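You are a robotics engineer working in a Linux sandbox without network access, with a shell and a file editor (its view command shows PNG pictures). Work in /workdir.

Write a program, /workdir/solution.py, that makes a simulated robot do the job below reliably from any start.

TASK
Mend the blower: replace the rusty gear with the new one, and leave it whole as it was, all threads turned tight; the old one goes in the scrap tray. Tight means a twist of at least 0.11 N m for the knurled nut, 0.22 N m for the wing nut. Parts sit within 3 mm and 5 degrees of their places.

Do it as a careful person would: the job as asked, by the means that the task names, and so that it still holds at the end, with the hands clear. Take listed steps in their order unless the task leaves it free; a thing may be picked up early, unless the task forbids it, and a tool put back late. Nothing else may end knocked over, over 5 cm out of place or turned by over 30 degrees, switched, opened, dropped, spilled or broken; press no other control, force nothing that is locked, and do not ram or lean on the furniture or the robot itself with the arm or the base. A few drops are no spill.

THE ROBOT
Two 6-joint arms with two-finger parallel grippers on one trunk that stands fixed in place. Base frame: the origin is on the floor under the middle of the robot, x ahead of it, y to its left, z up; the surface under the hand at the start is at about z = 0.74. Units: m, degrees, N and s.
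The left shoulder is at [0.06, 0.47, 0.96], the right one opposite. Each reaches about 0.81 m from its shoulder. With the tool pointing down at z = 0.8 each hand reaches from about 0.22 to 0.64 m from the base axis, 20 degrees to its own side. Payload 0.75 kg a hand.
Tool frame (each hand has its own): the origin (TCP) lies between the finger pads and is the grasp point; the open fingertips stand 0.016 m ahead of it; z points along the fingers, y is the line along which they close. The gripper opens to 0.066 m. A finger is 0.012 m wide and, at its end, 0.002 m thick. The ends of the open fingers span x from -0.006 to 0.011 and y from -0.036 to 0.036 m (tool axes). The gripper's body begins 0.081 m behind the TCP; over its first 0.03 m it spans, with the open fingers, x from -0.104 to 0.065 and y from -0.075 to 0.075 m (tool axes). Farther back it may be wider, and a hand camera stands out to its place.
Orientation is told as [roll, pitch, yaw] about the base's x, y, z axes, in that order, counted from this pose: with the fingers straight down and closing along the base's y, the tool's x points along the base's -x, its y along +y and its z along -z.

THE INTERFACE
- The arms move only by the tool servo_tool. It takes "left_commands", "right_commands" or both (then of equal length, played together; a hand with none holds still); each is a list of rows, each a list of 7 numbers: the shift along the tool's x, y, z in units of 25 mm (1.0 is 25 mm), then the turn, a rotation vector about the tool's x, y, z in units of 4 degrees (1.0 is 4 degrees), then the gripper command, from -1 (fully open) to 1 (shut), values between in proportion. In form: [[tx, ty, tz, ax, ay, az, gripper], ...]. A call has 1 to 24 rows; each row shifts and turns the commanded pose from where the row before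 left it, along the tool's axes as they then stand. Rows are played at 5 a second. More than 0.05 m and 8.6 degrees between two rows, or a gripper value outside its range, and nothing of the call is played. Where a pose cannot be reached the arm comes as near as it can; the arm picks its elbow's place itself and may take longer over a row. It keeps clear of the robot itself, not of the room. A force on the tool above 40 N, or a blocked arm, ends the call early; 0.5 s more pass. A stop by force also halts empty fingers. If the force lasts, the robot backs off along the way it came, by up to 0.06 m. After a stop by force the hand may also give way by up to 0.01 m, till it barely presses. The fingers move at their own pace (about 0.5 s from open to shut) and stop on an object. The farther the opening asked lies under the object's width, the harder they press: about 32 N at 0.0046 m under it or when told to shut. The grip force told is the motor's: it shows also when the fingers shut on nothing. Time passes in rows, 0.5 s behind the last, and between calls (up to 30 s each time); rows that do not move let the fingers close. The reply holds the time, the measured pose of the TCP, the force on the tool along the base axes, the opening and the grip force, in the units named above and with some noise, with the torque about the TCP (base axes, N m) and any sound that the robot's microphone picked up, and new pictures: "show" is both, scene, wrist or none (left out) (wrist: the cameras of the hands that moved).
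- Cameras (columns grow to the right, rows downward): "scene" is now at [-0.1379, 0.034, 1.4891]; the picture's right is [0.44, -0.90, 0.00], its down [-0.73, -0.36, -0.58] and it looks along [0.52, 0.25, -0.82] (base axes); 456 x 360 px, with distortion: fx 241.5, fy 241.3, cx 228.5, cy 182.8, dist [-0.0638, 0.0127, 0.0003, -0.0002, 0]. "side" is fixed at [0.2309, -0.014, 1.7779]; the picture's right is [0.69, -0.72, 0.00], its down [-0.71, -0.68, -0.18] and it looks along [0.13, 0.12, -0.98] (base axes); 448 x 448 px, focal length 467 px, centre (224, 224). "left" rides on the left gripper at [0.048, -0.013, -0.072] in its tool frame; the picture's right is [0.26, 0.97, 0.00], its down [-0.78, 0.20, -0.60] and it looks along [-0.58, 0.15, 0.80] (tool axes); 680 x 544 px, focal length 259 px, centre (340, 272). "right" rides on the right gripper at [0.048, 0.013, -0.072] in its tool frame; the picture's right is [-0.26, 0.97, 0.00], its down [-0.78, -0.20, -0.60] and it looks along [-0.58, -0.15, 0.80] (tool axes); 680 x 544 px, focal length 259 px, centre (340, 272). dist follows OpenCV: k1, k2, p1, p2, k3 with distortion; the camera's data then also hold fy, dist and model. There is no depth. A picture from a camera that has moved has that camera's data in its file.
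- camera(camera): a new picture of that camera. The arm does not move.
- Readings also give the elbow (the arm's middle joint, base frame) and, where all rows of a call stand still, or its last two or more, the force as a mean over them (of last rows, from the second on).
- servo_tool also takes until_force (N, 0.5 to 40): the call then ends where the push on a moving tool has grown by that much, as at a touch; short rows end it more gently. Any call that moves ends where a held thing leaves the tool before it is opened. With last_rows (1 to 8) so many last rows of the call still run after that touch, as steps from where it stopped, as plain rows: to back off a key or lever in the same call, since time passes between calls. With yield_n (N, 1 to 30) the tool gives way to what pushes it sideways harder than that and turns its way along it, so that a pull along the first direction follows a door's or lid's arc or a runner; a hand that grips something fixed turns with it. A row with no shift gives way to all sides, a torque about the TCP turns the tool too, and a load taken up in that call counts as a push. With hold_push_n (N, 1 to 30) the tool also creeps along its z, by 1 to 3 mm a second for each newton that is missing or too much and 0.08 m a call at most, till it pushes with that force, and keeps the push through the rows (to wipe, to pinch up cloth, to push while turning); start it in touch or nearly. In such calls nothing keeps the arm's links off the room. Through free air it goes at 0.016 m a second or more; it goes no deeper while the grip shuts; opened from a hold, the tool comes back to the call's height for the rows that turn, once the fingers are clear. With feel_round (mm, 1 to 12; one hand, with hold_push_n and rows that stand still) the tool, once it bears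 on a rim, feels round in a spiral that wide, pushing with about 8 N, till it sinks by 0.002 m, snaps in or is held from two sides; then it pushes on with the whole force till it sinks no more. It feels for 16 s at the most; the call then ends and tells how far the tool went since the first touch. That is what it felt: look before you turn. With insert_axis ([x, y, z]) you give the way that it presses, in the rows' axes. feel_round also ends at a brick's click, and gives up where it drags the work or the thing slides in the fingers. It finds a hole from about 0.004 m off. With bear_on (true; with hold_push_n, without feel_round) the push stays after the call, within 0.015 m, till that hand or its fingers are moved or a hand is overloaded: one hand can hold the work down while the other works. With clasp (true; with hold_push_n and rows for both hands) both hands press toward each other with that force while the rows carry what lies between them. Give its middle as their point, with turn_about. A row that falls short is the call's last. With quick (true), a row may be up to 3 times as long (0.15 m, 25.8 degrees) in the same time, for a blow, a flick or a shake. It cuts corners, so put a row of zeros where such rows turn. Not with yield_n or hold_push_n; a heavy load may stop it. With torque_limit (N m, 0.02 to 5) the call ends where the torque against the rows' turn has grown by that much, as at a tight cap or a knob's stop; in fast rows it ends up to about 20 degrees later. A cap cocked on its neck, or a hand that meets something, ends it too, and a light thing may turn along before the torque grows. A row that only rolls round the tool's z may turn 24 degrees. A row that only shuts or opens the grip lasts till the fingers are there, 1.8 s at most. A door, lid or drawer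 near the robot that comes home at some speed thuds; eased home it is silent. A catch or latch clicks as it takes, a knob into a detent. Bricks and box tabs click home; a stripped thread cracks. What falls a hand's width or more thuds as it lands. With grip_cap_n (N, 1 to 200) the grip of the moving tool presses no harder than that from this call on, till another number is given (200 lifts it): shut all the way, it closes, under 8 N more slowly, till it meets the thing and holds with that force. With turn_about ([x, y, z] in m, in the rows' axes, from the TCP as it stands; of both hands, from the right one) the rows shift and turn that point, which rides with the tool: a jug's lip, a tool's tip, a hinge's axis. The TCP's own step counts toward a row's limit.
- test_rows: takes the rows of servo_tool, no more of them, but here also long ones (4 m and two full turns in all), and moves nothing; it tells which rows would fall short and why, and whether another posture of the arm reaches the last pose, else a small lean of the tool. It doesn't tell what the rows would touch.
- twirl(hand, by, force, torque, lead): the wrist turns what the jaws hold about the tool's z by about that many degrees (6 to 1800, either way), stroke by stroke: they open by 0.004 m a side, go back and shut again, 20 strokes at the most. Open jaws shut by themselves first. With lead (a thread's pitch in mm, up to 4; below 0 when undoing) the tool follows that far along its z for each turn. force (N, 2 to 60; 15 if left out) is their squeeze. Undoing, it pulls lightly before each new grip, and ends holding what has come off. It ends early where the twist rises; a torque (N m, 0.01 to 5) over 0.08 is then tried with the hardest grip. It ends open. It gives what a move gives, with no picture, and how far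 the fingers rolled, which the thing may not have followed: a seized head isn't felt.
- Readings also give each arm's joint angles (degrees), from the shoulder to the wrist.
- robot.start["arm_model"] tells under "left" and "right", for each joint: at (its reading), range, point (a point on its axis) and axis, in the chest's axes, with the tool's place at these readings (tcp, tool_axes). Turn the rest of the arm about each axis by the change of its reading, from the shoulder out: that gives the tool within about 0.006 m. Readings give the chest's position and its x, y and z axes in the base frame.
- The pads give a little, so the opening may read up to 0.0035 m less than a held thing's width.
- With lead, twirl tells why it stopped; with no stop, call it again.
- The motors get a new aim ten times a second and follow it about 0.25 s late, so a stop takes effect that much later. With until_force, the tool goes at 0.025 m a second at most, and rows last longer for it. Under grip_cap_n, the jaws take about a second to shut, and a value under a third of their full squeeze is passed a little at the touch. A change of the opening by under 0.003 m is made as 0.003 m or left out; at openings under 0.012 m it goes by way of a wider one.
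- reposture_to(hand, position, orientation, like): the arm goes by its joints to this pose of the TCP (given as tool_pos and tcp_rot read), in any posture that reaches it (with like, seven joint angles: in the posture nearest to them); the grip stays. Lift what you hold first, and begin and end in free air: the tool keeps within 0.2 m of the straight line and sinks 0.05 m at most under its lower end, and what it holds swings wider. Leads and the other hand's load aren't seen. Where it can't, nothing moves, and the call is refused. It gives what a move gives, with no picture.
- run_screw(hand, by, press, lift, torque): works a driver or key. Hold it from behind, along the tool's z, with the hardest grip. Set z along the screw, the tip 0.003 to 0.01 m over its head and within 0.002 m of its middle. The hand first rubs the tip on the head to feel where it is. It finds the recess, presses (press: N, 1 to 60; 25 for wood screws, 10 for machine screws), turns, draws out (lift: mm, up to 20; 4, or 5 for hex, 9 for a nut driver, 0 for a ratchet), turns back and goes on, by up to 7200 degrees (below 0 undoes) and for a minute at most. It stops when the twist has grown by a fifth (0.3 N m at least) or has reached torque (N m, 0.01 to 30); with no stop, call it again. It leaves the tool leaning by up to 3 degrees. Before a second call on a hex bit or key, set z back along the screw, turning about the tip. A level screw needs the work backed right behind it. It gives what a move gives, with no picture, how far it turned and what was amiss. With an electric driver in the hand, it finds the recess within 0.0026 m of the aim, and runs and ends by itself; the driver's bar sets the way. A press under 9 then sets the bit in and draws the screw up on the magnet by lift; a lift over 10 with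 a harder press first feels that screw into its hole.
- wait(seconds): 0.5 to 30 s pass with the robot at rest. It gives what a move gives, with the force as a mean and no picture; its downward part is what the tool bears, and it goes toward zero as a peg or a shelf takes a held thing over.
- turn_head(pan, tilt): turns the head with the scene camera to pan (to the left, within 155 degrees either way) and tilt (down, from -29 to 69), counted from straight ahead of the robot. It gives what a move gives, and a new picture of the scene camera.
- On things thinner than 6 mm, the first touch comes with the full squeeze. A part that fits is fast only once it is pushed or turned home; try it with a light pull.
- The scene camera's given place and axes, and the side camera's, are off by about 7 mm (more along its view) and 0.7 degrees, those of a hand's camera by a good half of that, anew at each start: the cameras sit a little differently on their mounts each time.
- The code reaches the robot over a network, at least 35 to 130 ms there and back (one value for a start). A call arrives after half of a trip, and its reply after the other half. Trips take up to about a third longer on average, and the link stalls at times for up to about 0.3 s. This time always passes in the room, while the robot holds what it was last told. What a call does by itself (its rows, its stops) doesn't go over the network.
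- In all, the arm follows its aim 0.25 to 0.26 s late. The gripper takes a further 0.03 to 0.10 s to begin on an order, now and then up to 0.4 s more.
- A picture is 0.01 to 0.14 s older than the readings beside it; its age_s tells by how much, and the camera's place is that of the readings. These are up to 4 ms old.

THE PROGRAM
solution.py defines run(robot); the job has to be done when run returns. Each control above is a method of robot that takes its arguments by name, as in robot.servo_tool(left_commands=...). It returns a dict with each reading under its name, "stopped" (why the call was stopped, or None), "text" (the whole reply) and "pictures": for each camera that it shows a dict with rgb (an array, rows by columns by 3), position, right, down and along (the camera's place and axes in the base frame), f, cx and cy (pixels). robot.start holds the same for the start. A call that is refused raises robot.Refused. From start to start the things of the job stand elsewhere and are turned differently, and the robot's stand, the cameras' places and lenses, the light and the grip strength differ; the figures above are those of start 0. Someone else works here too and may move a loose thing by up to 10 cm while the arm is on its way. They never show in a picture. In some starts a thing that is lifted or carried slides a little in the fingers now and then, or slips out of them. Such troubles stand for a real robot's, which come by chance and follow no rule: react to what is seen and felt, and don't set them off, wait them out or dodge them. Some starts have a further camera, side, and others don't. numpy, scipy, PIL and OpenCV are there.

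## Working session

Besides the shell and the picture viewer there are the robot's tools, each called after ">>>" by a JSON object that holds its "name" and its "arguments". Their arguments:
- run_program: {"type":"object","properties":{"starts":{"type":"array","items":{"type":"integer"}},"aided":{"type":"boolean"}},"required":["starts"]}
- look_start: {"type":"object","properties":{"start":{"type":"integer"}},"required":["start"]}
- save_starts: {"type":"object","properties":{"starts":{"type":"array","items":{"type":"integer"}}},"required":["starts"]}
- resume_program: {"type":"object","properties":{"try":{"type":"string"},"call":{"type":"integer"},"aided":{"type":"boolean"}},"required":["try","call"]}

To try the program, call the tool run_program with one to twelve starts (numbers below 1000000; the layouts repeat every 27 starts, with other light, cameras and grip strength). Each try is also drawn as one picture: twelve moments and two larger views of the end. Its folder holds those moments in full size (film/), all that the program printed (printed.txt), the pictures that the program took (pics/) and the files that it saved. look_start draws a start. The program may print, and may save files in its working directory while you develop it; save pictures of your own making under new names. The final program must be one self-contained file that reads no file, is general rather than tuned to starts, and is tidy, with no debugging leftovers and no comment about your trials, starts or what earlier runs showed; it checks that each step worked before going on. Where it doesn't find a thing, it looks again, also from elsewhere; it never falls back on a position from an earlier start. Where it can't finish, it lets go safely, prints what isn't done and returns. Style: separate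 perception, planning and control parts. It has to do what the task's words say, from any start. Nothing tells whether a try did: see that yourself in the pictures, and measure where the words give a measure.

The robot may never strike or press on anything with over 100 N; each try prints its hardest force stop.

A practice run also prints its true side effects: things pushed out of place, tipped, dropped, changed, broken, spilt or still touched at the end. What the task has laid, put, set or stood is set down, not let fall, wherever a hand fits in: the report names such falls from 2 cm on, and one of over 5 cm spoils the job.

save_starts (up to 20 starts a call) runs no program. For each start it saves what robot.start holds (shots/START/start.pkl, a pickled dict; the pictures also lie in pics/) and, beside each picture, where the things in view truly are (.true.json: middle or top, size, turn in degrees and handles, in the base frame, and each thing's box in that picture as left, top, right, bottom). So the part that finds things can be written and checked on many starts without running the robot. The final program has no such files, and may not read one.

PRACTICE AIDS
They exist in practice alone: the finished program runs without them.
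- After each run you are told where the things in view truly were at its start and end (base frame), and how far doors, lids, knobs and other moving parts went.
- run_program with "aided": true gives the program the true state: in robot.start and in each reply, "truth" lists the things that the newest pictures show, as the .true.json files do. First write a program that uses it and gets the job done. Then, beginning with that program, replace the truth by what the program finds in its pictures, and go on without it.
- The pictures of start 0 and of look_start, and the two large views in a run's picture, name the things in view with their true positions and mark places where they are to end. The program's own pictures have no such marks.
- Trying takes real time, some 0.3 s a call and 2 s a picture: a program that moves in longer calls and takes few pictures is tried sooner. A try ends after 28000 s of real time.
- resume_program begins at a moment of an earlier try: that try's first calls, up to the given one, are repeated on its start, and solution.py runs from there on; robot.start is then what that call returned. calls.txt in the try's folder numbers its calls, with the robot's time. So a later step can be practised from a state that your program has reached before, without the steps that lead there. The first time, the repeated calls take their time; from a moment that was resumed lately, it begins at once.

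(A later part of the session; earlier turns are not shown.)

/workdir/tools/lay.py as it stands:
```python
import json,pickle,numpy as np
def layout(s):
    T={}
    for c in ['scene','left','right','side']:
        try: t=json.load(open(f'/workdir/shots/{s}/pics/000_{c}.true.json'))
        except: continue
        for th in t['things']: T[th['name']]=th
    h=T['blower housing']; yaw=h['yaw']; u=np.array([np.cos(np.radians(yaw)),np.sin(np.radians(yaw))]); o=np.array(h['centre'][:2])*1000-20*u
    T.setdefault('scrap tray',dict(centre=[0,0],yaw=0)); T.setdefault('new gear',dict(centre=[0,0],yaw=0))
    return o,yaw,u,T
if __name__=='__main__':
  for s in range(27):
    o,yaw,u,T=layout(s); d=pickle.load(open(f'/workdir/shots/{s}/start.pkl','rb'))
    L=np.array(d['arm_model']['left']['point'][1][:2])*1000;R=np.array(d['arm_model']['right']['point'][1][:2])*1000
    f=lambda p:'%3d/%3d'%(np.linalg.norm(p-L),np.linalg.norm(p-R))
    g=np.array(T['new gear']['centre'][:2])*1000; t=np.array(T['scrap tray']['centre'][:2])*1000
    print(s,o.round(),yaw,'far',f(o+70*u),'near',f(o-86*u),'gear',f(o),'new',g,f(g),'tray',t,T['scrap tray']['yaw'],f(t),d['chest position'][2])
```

```bash
cd /workdir; cat src/57_nuts.py src/60_job.py; cat dev/h.py dev/full.py; cat tools/tr.sh; cat tools/v.py
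```

```text
class NutFitter(Fitter):
    """Also runs nuts off and on. A wing nut is turned by its ears, and pinched only where it is nearly loose."""

    EAR_SLACK = {1: 36.0, -1: 50.0}

    def sight_nut(self, nut):
        """Learns how far up its stud a nut is, and where its ears stand."""
        view, expected = self.watch(), nut.place
        turns = [(0, 0, angle) for angle in range(-90, 90, 6)] if nut.period else [(0, 0, 0)]
        if not view.sight(nut, (0.5, 0.5, 1.0), (0.5, 0.5, 5), turns=turns):
            raise Trouble(f'the {nut.name} is not on its thread')
        seen = nut.place
        nut.place = upright(*nut.seat[:2, 3], (expected[2, 3] + seen[2, 3]) / 2, yaw_of(seen))
        nut.unwound += wrap(yaw_of(seen) - yaw_of(expected), 180) if nut.period else 0.0

    def come_to_nut(self, nut):
        self.arm.grip(nut.grip.gap)
        point = apply(self.frame(nut), (0, 0, 50))
        if norm((self.arm.tool[:3, 3] - point)[:2]) > 5:
            self.carry(tool_at(point, self.arm.chain.bearing(point)))
            self.sight_nut(nut)

    def approach_nut(self, nut, sense, pinch):
        """Brings the open fingers round a nut, with the wrist rolled back for a stroke in this sense."""
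        arm, start = self.arm, -sense * SWIVEL_LIMIT

        def target(height):
            return arm.chain.reachable(tool_at(apply(self.frame(nut), (0, 0, height)), heading_of(arm.tool)))

        def astride():
            return start + sense * (sense * (arm.swivel + yaw_of(self.frame(nut)) - heading_of(arm.tool) - start) % 180)

        arm.grip(nut.grip.gap if pinch else 26)
        if nut.period:
            arm.travel(target(48), 12)
            for _ in range(3):
                arm.spin(astride())
                self.sight_nut(nut)
                if abs(wrap(astride() - arm.swivel, 180)) < (6 if pinch else 15):
                    break
        else:
            arm.spin(start)
            self.sight_nut(nut)
        if pinch:
            arm.lower(target(nut.grip.z))
            arm.settle(target(nut.grip.z), 0.8, 1.3)
        else:
            arm.travel(target(28), 8)
            arm.settle(target(26), 1.5, 3)
        if norm(arm.miss(target(nut.grip.z if pinch else 26))[:3]) > (3 if pinch else 5):
            raise Trouble(f'the hand did not get down to the {nut.name}')

    def turn_nut(self, nut, swivel, slack=0.0, **options):
        """Rolls the wrist to this swivel; the nut follows after the slack. False if the wrist was stopped."""
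        before = self.arm.swivel
        done = self.arm.spin(swivel, **options)
        angle = math.copysign(max(abs(self.arm.swivel - before) - slack, 0), swivel - before)
        nut.place, nut.unwound = nut.place @ upright(0, 0, angle / 360 * THREAD_PITCH, angle), nut.unwound + angle
        return done

    def stroke(self, nut, sense, pinch, **options):
        """Turns a nut as far as the wrist rolls, counter-clockwise for sense 1. False if the wrist was stopped."""
        self.approach_nut(nut, sense, pinch)
        if pinch:
            self.close_on(nut)
        self.arm.ease()
        ahead = sense * wrap(yaw_of(self.frame(nut)) - heading_of(self.arm.tool), 180)
        return self.turn_nut(nut, sense * SWIVEL_LIMIT, 0 if pinch else self.EAR_SLACK[sense] + ahead, **options)

    def leave_ears(self, sense):
        self.arm.spin(self.arm.swivel - 20 * sense)

    def unscrew(self, nut):
        """Ends with the nut in the fingers."""
        arm = self.arm
        self.come_to_nut(nut)
        for _ in range(24):
            pinch = not nut.period or nut.unwound > 4.6 * 360
            self.stroke(nut, 1, pinch)
            if not pinch:
                self.leave_ears(1)
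            elif nut.unwound > 5.8 * 360:
                place = nut.place
                self.take(nut)
                if arm.lift(10, 4, 1.5) and self.look().sight_held(nut):
                    return
                arm.ease()
                self.release(place, True)
        raise Trouble(f'the {nut.name} does not come off')

    def start_nut(self, nut):
        """Sets the held nut on its stud and turns it until a light pull shows that the thread has caught."""
        arm, housing = self.arm, self.arm.calibration.housing
        heading = arm.heading_for(apply(housing @ nut.seat, (0, 0, 30)), SWIVEL_LIMIT - 2)
        goal = nut.seat @ upright(0, 0, 0, heading - heading_of(arm.tool) + yaw_of(self.frame(nut)) - yaw_of(housing))
        for offset in SEARCH_OFFSETS:
            self.come_over(goal)
            self.line_up(goal, nut.gates[0] + 3)
            arm.lower(pose((*offset, 0)) @ self.over_seat(goal, nut.seat[2, 3] + 7), 4, 4, 1.5)
            arm.ease(4)
            turned = arm.spin(-SWIVEL_LIMIT, torque_limit=nut.tight)
            caught = not arm.lift(6, 4, 1.5)
            self.check_hold()
            if caught:
                arm.ease()
            if caught and turned:
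                return self.release_on_pins()
            arm.spin(SWIVEL_LIMIT - 2)
        raise Trouble(f'the {nut.name} does not catch its thread')

    def tighten(self, nut):
        """Turns on in small steps until the wrist bears twice the twist that counts as tight, beyond its friction."""
        arm = self.arm
        while arm.swivel > -SWIVEL_LIMIT:
            self.turn_nut(nut, -arm.chain.roll_sign * arm.aim[5] - 2)
            if arm.torque[2] > 2 * nut.tight + 0.08:
                return True
            if arm.stop:
                break
        return False

    def screw_down(self, nut):
        """Runs a started nut down its thread and tightens it."""
        arm, pinch = self.arm, not nut.period
        self.come_to_nut(nut)
        for _ in range(24):
            near = nut.place[2, 3] - nut.seat[2, 3] < 2.2
            tight = not self.stroke(nut, -1, pinch, rate=8 if near else 24, torque_limit=nut.tight) and self.tighten(nut)
            if not pinch:
                self.leave_ears(-1)
            if tight:
                arm.grip(nut.grip.gap)
                arm.rise(30)
                self.sight_nut(nut)
                if nut.place[2, 3] - nut.seat[2, 3] > 2:
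                    raise Trouble(f'the {nut.name} has seized above its seat')
                return
        raise Trouble(f'the {nut.name} does not get tight')


# ======================================================================================
# The job
# ======================================================================================

class Job:
    """The steps in their order. Each one starts from whatever state an earlier attempt has left."""

    ATTEMPTS = 5

    def __init__(self, robot):
        self.robot, self.fitter = robot, NutFitter(robot)
        self.parts = parts = self.fitter.parts
        stack = [parts[key] for key in ('knurl', 'crank', 'inner', 'outer', 'bridge', 'wheel')]
        self.steps = [('find the blower', self.fitter.survey)]
        self.steps += [(f'take off the {part.name}', partial(self.strip, part)) for part in stack + [parts['rusty']]]
        self.steps += [(f'put on the {part.name}', partial(self.build, part)) for part in [parts['new']] + stack[::-1]]
        self.steps += [('put the rusty gear in the scrap tray', self.scrap), ('clear the hands', self.fitter.go_home)]

    def arm_for(self, part):
        return choose_arm(self.fitter.arms, self.fitter.housing, part)

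    def strip(self, part):
        fitter, tray = self.fitter, self.parts['tray']
        if not part.mounted:
            return
        fitter.use(self.arm_for(part))
        if part.tight:
            fitter.unscrew(part)
        else:
            fitter.take_off(part)
        fitter.park(self.arm_for(tray) if part is self.parts['rusty'] else None)

    def seated(self, part):
        """Whether a part was last seen well within the distance and the angle allowed from its seat."""
        miss = difference(part.place, part.seat)
        return part.mounted and norm(miss[:3]) < 2.6 and (part.period < 360 or abs(miss[5]) < 3)

    def build(self, part):
        fitter = self.fitter
        if part.mounted:
            fitter.use(self.arm_for(part))
        else:
            fitter.fetch(part, self.arm_for(part))
        if part.tight:
            if part.holder:
                fitter.start_nut(part)
            return fitter.screw_down(part)
        if part.mounted and not self.seated(part):
            fitter.take_off(part)
        if part.holder:
            fitter.put_on(part, fitter.square_turn() if part is self.parts['crank'] else 0.0)
        if not self.seated(part):
            raise Trouble(f'the {part.name} is not on its seat')

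    def scrap(self):
        fitter, gear, tray = self.fitter, self.parts['rusty'], self.parts['tray']
        fitter.locate(tray, self.arm_for(tray))
        if not lies_in_tray(gear, tray):
            fitter.fetch(gear, fitter.arm)
            if not fitter.find(tray):
                raise Trouble('the scrap tray is gone')
            fitter.set_down(choose_yaw(fitter.arm, gear, raised(tray.place, TRAY_FLOOR), fitter.obstacles()))
        if not (fitter.look_closely(tray, 14) and lies_in_tray(gear, tray) and fitter.look().sight_loose(gear)):
            raise Trouble('the rusty gear is not in the scrap tray')

    def attempt(self, step):
        """Tries a step until it works. False if it does not."""
        for attempt in range(self.ATTEMPTS):
            try:
                if attempt:
                    self.fitter.recover()
                step()
                return True
            except (Trouble, self.robot.Refused) as trouble:
                print(f'Trouble: {trouble}.')
        return False

    def give_up(self):
        """Sets down what the hand holds and withdraws it."""
        self.fitter.fallen = None
        if self.fitter.arm:
            self.attempt(self.fitter.recover)
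            self.attempt(self.fitter.go_home)

    def run(self):
        while self.steps and self.attempt(self.steps[0][1]):
            print(f'Done: {self.steps.pop(0)[0]}.')
        if self.steps:
            self.give_up()
            print('Not done: ' + '; '.join(name for name, _ in self.steps) + '.')


def run(robot):
    Job(robot).run()


# ---- development harness ----
import pickle, time, os, traceback
np.set_printoptions(precision=2, suppress=True, linewidth=200)
LOG, DEV = [], dict(calls=0, f=None, quiet=False, truth=None)
class Proxy:
    def __init__(s, robot): s._r = robot; s.start = robot.start; s.Refused = robot.Refused; s.last = robot.start
    def __getattr__(s, name):
        def call(**kw):
            DEV['calls'] += 1
            r = getattr(s._r, name)(**kw); s.last = r if 'time_s' in r else s.last
            if r.get('truth') is not None and name == 'camera': DEV['truth'] = r['truth']
            if name == 'servo_tool':
                ex = [l for l in r['text'].split('\n') if not l.startswith(('left_', 'right_', 'chest', 'head', 'time', 'ok')) and l.strip()]
                ex = [l for l in ex if not l.startswith(('left joints', 'right joints', 'stops so far', 'stopped in'))]
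                if r['stopped'] or ex: print('   [%d]' % DEV['calls'], (r['stopped'] or '')[:110], ex)
            return r
        return call
def hframe(f, T): return difference(inverse(f.arm.calibration.housing) @ T, np.eye(4))
def where(f):
    A = f.arm
    return 'tool %s sw %.0f lean %.1f op %.1f push %.1f Tz %.2f' % (hframe(f, A.tool)[:3].round(1), A.swivel, 180 - tilt_of(A.tool), A.opening, A.push, A.torque[2])
def truth(name):
    t = DEV['truth']; t = t if isinstance(t, list) else (t or {}).get('things', [])
    return [(x.get('centre'), x.get('yaw'), x.get('tilt'), x.get('foot_top_z')) for x in t if x['name'] == name]
def wrap_method(cls, name, after=None, before=None):
    old = getattr(cls, name)
    def new(self, *a, **k):
        if before: before(self, *a, **k)
        t = time.process_time(); r = old(self, *a, **k)
        if after: after(self, r, time.process_time() - t, *a, **k)
        return r
    setattr(cls, name, new)
def log_view(v):
    c = v.calibration
    ok, jpg = cv2.imencode('.png', v.picture.rgb.astype(np.uint8))
    v.index = len(LOG)
    LOG.append(dict(call=DEV['calls'], png=jpg, lens=(v.picture.focal, v.picture.centre), side=v.arm.side, housing=v.housing, tool=v.tool, base=v.base, opening=v.opening, truth=DEV['truth'],
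                    parts={k: v.carrier(p) @ p.place for k, p in DEV['f'].parts.items() if p.place is not None}, held=[k for k, p in DEV['f'].parts.items() if p.holder]))
def relog(v):
    e = LOG[v.index]; e.update(housing=v.housing, tool=v.tool, base=v.base, parts={k: v.carrier(p) @ p.place for k, p in DEV['f'].parts.items() if p.place is not None})
wrap_method(View, '__init__', lambda v, r, t, *a: log_view(v))
def a_fit_housing(v, fit, t, doubt):
    d = difference(fit.pose, v.housing); R = v.housing[:3, :3].T
    print('   #%d housing doubt %g sup %.2f len %d' % (v.index, doubt, fit.support, fit.length), (R @ d[:3]).round(1), (R @ d[3:]).round(1), 'cpu %.1f' % t)
wrap_method(View, 'fit_housing', a_fit_housing)
wrap_method(View, 'sight_housing', lambda v, r, t: relog(v))
def a_fit_part(v, fit, t, part, guess, prior): DEV.setdefault('fits', []).append(fit)
wrap_method(View, 'fit_part', a_fit_part)
def b_sight(v, part, *a, **k): DEV['fits'] = []; DEV['was'] = v.carrier(part) @ part.place
def a_sight(v, r, t, part, *a, **k):
    relog(v); fit = max(DEV['fits'], key=lambda fit: fit.length * fit.support)
    d = difference(fit.pose, DEV['was']); R = fit.pose[:3, :3].T; h = inverse(v.housing) @ fit.pose
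    print('   #%d %s%s%s sup %.2f len %d col %.2f d' % (v.index, part.name, ' (held)' if part.holder else '', '' if r else ' REJECTED', fit.support, fit.length, v.match(part, [fit.pose], np.zeros((1, 3)))[0]), (R @ d[:3]).round(1), (R @ d[3:]).round(1), 'at', h[:3, 3].round(1), 'yaw %.1f tilt %.1f' % (yaw_of(h), tilt_of(h)))
wrap_method(View, 'sight', a_sight, b_sight)
wrap_method(View, 'search', lambda v, r, t, part, *a: (relog(v), print('   #%d search' % v.index, part.name, r, '%.2f' % DEV['score'], part.place[:2, 3] if r else '', 'cpu %.1f' % t)))
_best_match = best_match
def best_match(*a, **k):
    r = _best_match(*a, **k); DEV['score'] = r[0]; return r
def a_move(name):
    def after(A, r, t, target, *a, **k):
        n = DEV['calls'] - DEV['c0'][name]
        if A.calibration is not None and not DEV['quiet']: print('    %s %s n=%d miss' % (name, r, n), A.miss(target)[[0, 1, 2, 5]].round(1), where(DEV['f']))
    def before(A, *a, **k): DEV.setdefault('c0', {})[name] = DEV['calls']
    wrap_method(Arm, name, after, before)
for n in ('lower', 'settle'): a_move(n)
wrap_method(Arm, 'lift', lambda A, r, t, *a, **k: print('    lift', r, where(DEV['f'])))
def announce(cls, name):
    wrap_method(cls, name, before=lambda f, *a, **k: print(' %s' % name, *[getattr(x, 'name', getattr(x, 'side', x)) for x in a if not isinstance(x, np.ndarray)], '[call %d t %.0f]' % (DEV['calls'], f.robot.last['time_s'])))
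for n in ('calibrate', 'find', 'grasp', 'park', 'put_on', 'pass_gate', 'recover', 'find_fallen'): announce(Fitter, n)
for n in ('start_nut', 'screw_down', 'unscrew', 'tighten'): announce(NutFitter, n)
wrap_method(NutFitter, 'turn_nut', lambda f, r, t, nut, *a, **k: print('  unwound %.0f' % nut.unwound, where(f), 'z %.1f' % hframe(f, f.frame(nut))[2]))
wrap_method(Arm, 'grip', lambda A, r, t, gap: gap == 0 and print('    grip %.1f sq %.1f' % (A.opening, A.squeeze)))
def flush():
    pickle.dump(LOG, open('log.pkl', 'wb'))
def save(f, name):
    d = dict(calls=DEV['calls'], model=f.robot.start['arm_model'], chest=f.robot.start['chest position'], housing=f.housing, arm=f.arm and f.arm.side, table=(f.table.bare, f.table.leaflet),
             arms={A.side: dict(aim=A.aim, known=A.aim_known, gap=A.gap, senses=A.senses, cal=A.calibration and {k: v for k, v in A.calibration.__dict__.items() if k != 'chain'}) for A in f.arms},
             parts={k: (p.place, p.mounted, p.holder and p.holder.side) for k, p in f.parts.items()}, unwound={k: p.unwound for k, p in f.parts.items()}, left=DEV.get('job') and len(DEV['job'].steps), fallen=[k for k, p in f.parts.items() if p is f.fallen], extra={k: v for k, v in f.__dict__.items() if isinstance(v, (int, float))})
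    pickle.dump(d, open(name + '.state', 'wb')); print('SAVED', name, 'call', DEV['calls'], 't', f.robot.last['time_s'])
def make(robot, state=None):
    R = Proxy(robot)
    if state:
        d = pickle.load(open(state, 'rb')); R.start = dict(R.start); R.start['arm_model'] = d['model']; R.start['chest position'] = d['chest']; DEV['calls'] = d['calls']
    job = DEV['job'] = Job(R); DEV['f'] = f = job.fitter
    if state:
        arms = {A.side: A for A in f.arms}; f.housing, f.arm = d['housing'], arms.get(d['arm']); f.table.bare, f.table.leaflet = d['table']; f.__dict__.update(d['extra'])
        for s, a in d['arms'].items():
            A = arms[s]; A.aim, A.gap, A.senses, A.aim_known = a['aim'], a['gap'], a['senses'], a.get('known', True)
            if a['cal']: A.calibration = Calibration(A.chain, np.eye(4), np.eye(4)); A.calibration.__dict__.update(a['cal'])
        for k, (place, mounted, holder) in d['parts'].items():
            k = k.split()[0]; p = f.parts[k]; p.unwound = d.get('unwound', {}).get(k, 0); p.place, p.mounted, p.holder = place, mounted, arms.get(holder)
            if holder: arms[holder].load = p
        if d.get('left'): job.steps = job.steps[-d['left']:]
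        for k in d.get('fallen', []): f.fallen = f.parts[k]
    return f
def guarded(body):
    def run(robot):
        try: body(robot)
        except Exception: traceback.print_exc(file=__import__('sys').stdout); save(DEV['f'], 'fail')
        flush()
    return run
def trace_steps():
    def before(A, aims, **k): DEV['j0'] = A.joints.copy(); DEV['a0'] = A.aim.copy(); DEV['t0'] = A.tool
    def after(A, r, t, aims, **k):
        print('      n%d daim' % len(aims), (aims[-1] - DEV['a0']).round(2), 'dq', (A.joints - DEV['j0']).round(2), 'lead', (A.aim - A.joints).round(2), 'push %.1f' % A.push)
    wrap_method(Arm, 'play', after, before)
_attempt = Job.attempt
def attempt(job, step):
    if job.steps and step is job.steps[0][1]: save(job.fitter, 's%02d' % (17 - len(job.steps)))
    return _attempt(job, step)
Job.attempt = attempt
def b_recover(f): DEV['n'] = DEV.get('n', 0) + 1; save(f, 't%02d' % DEV['n']); flush()
wrap_method(Fitter, 'recover', before=b_recover)
wrap_method(Fitter, 'survey', lambda f, r, t: print(' survey', f.housing[:2, 3], '%.0f' % yaw_of(f.housing), {k: p.place is not None and p.place[:2, 3] for k, p in f.parts.items() if not p.mounted}, 'cpu %.1f' % t))
@guarded
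def run(robot):
    f = make(robot); job = DEV['job']
    job.ATTEMPTS = 3
    job.run()
#!/bin/bash
# troubles of runs
for d in /workdir/runs/$1*; do echo "== $(basename $d)"; grep -nE "Trouble|REJECTED|^   \[[0-9]+\]|Not done|Traceback|Error|search|doubt (3|15|50)|survey" $d/printed.txt | grep -vE "torque grew by|it sank and bears" | cut -c1-${2:-190} | awk '{k=$0; gsub(/[0-9.\-]+/,"",k); if(k!=p) print; p=k}' | head -${3:-30}; done
# v.py run idx[:part] ... [sc=..] [cols=..] [raw] : overlays on logged views (new log format)
import sys,pickle,glob,numpy as np,cv2
sys.path.insert(0,'/workdir/tools')
from ld import load_src; from draw import overlay; from zoom import sheet
def NS(): return load_src(*sorted(glob.glob('/workdir/src/*.py')))
def load(run):
    return pickle.load(open(sorted(glob.glob(f'/workdir/runs/{run}*'))[0]+'/log.pkl','rb'))
def picture(ns,e):
    f,c=e['lens']; return ns['Picture'](dict(rgb=cv2.imdecode(e['png'],-1),f=f[0],fy=f[1],cx=c[0]+.5,cy=c[1]+.5,right=[1,0,0],down=[0,1,0],along=[0,0,1],position=[0,0,0]))
def bodies(ns,e,P=None):
    P=P or ns['job_parts'](); B={'housing':(ns['HOUSING'],e['housing'])}
    for k,f in e['parts'].items(): B[k]=(P[k].shape,f)
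    return B,[(ns['FINGER_SCREENS'][s],e['tool']@ns['pose']((0,s*e['opening']/2,0))) for s in(-1,1)]
if __name__=='__main__':
    ns=NS(); L=load(sys.argv[1]); a=sys.argv[2:]; kw=dict(x.split('=') for x in a if '=' in x); ims=[]; P=ns['job_parts']()
    for x in a:
        if not x.lstrip('-')[0].isdigit(): continue
        i,*only=x.split(':'); e=L[int(i)]; pic=picture(ns,e); B,F=bodies(ns,e,P)
        it=[(s,f,[b for j,b in B.items() if j!=k]+F) for k,(s,f) in B.items() if not only or any(k.startswith(o) for o in only)]
        box=(0,0,680,544)
        if only:
            Q=np.vstack([pic.project(ns['apply'](f,s.corners)) for s,f,o in it]); m=int(kw.get('m',15)); l,t=np.clip(Q.min(0)-m,0,500).astype(int); r,b=np.clip(Q.max(0)+m,[l+30,t+30],[680,544]).astype(int); box=(l,t,r,b)
        im=overlay(ns,pic,[] if 'raw' in a else it,box,int(kw.get('sc',480))); cv2.putText(im,x,(3,14),0,0.5,(255,255,0),1); ims.append(im)
    sheet(ims,int(kw.get('cols',4)),'/workdir/out/a.png')
```

```bash
cd /workdir; tools/tr.sh 048 200 40; grep -n "SAVED" runs/048_start10/printed.txt; python tools/lay.py
```

```text
== 048_start0
2: survey [468. 208.] -60 {'new': array([318., 402.]), 'tray': array([354., -72.])} cpu 12.1
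575:   #168 crank (held) REJECTED sup 0.33 len 323 col 0.48 d [-0.6  0.3  1.4] [ 0.7 -3.   0.4] at [-39.5   1.6 123.1] yaw -89.5 tilt 2.7
577:Trouble: the crank does not go onto its pins.
== 048_start10
2: survey [372. 240.] -120 {'new': array([288., 486.]), 'tray': array([336., -90.])} cpu 11.8
228:   [448]  ["left hand out of reach, approached as far as the arm can: row 1 (row 1: the arm would meet the robot's body; short by 0.005 m and 0.0 degrees)"]
261:Trouble: the crank wheel does not come off.
313:   [601] stopped in row 1 (left hand): the force on the tool passed its limit at 40 N (the readings are from after the  []
450:Trouble: the gear bridge does not go onto its pins.
516:   [986]  ["left hand out of reach, approached as far as the arm can: row 1 (row 1: the arm would meet the robot's body; short by 0.003 m and 0.0 degrees)"]
530:Trouble: the hand did not get down to the outer wing nut.
537:   [1009]  ["left hand out of reach, approached as far as the arm can: row 1 (row 1: the arm would meet the robot's body; short by 0.003 m and 0.0 degrees)"]
551:Trouble: the hand did not get down to the outer wing nut.
558:   [1032]  ["left hand out of reach, approached as far as the arm can: row 1 (row 1: the arm would meet the robot's body; short by 0.004 m and 0.0 degrees)"]
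572:Trouble: the hand did not get down to the outer wing nut.
575:Not done: put on the outer wing nut; put on the inner wing nut; put on the crank; put on the knurled nut; put the rusty gear in the scrap tray; clear the hands.
== 048_start7
2: survey [436.  48.] -96 {'new': array([480., 240.]), 'tray': array([ 480., -246.])} cpu 11.7
252:Trouble: the crank wheel does not come off.
506:Trouble: the inner wing nut slipped out of the fingers.
598:Trouble: the crank does not go onto its pins.
1:SAVED s00 call 0 t 0.0
4:SAVED s01 call 3 t 3.5
63:SAVED s02 call 105 t 149.4
81:SAVED s03 call 140 t 188.6
157:SAVED s04 call 297 t 371.0
232:SAVED s05 call 452 t 554.2
250:SAVED s06 call 492 t 596.4
262:SAVED t01 call 508 t 615.9
276:SAVED t02 call 529 t 636.8
286:SAVED s07 call 550 t 665.7
304:SAVED s08 call 584 t 701.1
335:SAVED s09 call 629 t 745.7
362:SAVED s10 call 677 t 804.5
451:SAVED t03 call 862 t 958.0
511:SAVED s11 call 969 t 1055.4
531:SAVED t04 call 996 t 1083.1
552:SAVED t05 call 1019 t 1104.5
573:SAVED t06 call 1042 t 1126.5
0 [456. 214.] -62.0 far 533/755 near 398/838 gear 471/789 new [310. 410.] 257/914 tray [334. -68.] -80.0 603/486 0.9601
1 [416. 118.] -98.0 far 545/623 near 454/766 gear 500/687 new [458. 306.] 430/872 tray [ 433. -192.] -66.0 759/465 0.96
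2 [433. 116.] -91.0 far 564/636 near 460/769 gear 514/694 new [287. 276.] 298/779 tray [ 359. -240.] -87.0 770/377 0.96
3 [405. 107.] -84.0 far 557/617 near 435/742 gear 500/672 new [577. 101.] 635/770 tray [ 363. -248.] -99.0 779/375 0.9601
4 [403.  72.] -86.0 far 582/586 near 459/712 gear 525/641 new [505. 270.] 487/863 tray [ 409. -175.] -80.0 733/456 0.9601
5 [457. 114.] -86.0 far 585/652 near 474/775 gear 532/705 new [490. 281.] 469/865 tray [ 524. -208.] -116.0 821/532 0.96
6 [370. 212.] -135.0 far 402/684 near 420/830 gear 403/749 new [407. 453.] 347/986 tray [330. -84.] -65.0 616/471 0.96
7 [442.  54.] -95.0 far 614/589 near 510/723 gear 564/648 new [490. 247.] 484/836 tray [ 476. -242.] -79.0 824/474 0.9599
8 [489. 191.] -82.0 far 560/736 near 460/854 gear 512/787 new [444. 433.] 385/981 tray [460. -68.] -103.0 670/567 0.9601
9 [395. 106.] -109.0 far 531/597 near 459/750 gear 494/666 new [406. 339.] 369/879 tray [ 401. -210.] -89.0 760/428 0.96
10 [383. 253.] -120.0 far 399/722 near 392/877 gear 388/792 new [301. 505.] 243/1004 tray [0 0] 0 473/473 0.9601
11 [403. 151.] -39.0 far 538/700 near 383/729 gear 469/709 new [416. 411.] 360/950 tray [ 423. -139.] -59.0 708/491 0.9601
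12 [432. 111.] -92.0 far 566/630 near 463/764 gear 516/689 new [344. 308.] 326/828 tray [ 428. -215.] -115.0 777/447 0.96
13 [398.  65.] -123.0 far 552/562 near 508/718 gear 527/632 new [417. 334.] 382/879 tray [ 388. -219.] -96.0 763/413 0.96
14 [385. 111.] -108.0 far 522/597 near 447/750 gear 484/665 new [304. 327.] 282/833 tray [ 400. -247.] -116.0 793/406 0.9599
15 [422. 149.] -137.0 far 482/649 near 499/799 gear 483/716 new [319. 451.] 259/956 tray [ 311. -130.] -95.0 650/422 0.96
16 [374.  34.] -109.0 far 580/525 near 492/677 gear 537/593 new [394. 238.] 406/782 tray [ 371. -244.] -74.0 778/384 0.9599
17 [397. 249.] -125.0 far 407/725 near 414/879 gear 403/794 new [420. 531.] 365/1063 tray [0 0] 0 473/473 0.9601
18 [458. 180.] -59.0 far 557/732 near 414/805 gear 492/762 new [354. 397.] 302/915 tray [ 336. -171.] -125.0 697/406 0.9601
19 [421.  81.] -76.0 far 592/613 near 457/720 gear 530/659 new [286. 335.] 263/836 tray [ 368. -252.] -124.0 784/377 0.9599
20 [427. 108.] -52.0 far 584/664 near 430/717 gear 515/684 new [414. 331.] 380/875 tray [ 393. -200.] -127.0 748/428 0.9599
21 [429. 119.] -103.0 far 548/629 near 471/777 gear 509/695 new [417. 307.] 392/855 tray [ 364. -233.] -69.0 765/385 0.9599
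22 [425.  72.] -111.0 far 575/585 near 507/737 gear 540/653 new [466. 341.] 426/906 tray [0 0] 0 473/473 0.9599
23 [383. 182.] -112.0 far 461/657 near 412/813 gear 433/727 new [282. 413.] 229/910 tray [354. -97.] -110.0 638/474 0.96
24 [415.  90.] -55.0 far 588/639 near 434/700 gear 519/663 new [373. 339.] 339/867 tray [ 447. -205.] -83.0 778/469 0.96
25 [459. 117.] -99.0 far 573/646 near 492/788 gear 532/709 new [533. 342.] 490/939 tray [ 409. -222.] -97.0 775/428 0.9601
26 [363.  36.] -86.0 far 590/533 near 457/661 gear 529/589 new [505. 268.] 488/861 tray [ 396. -236.] -82.0 781/409 0.9598
```

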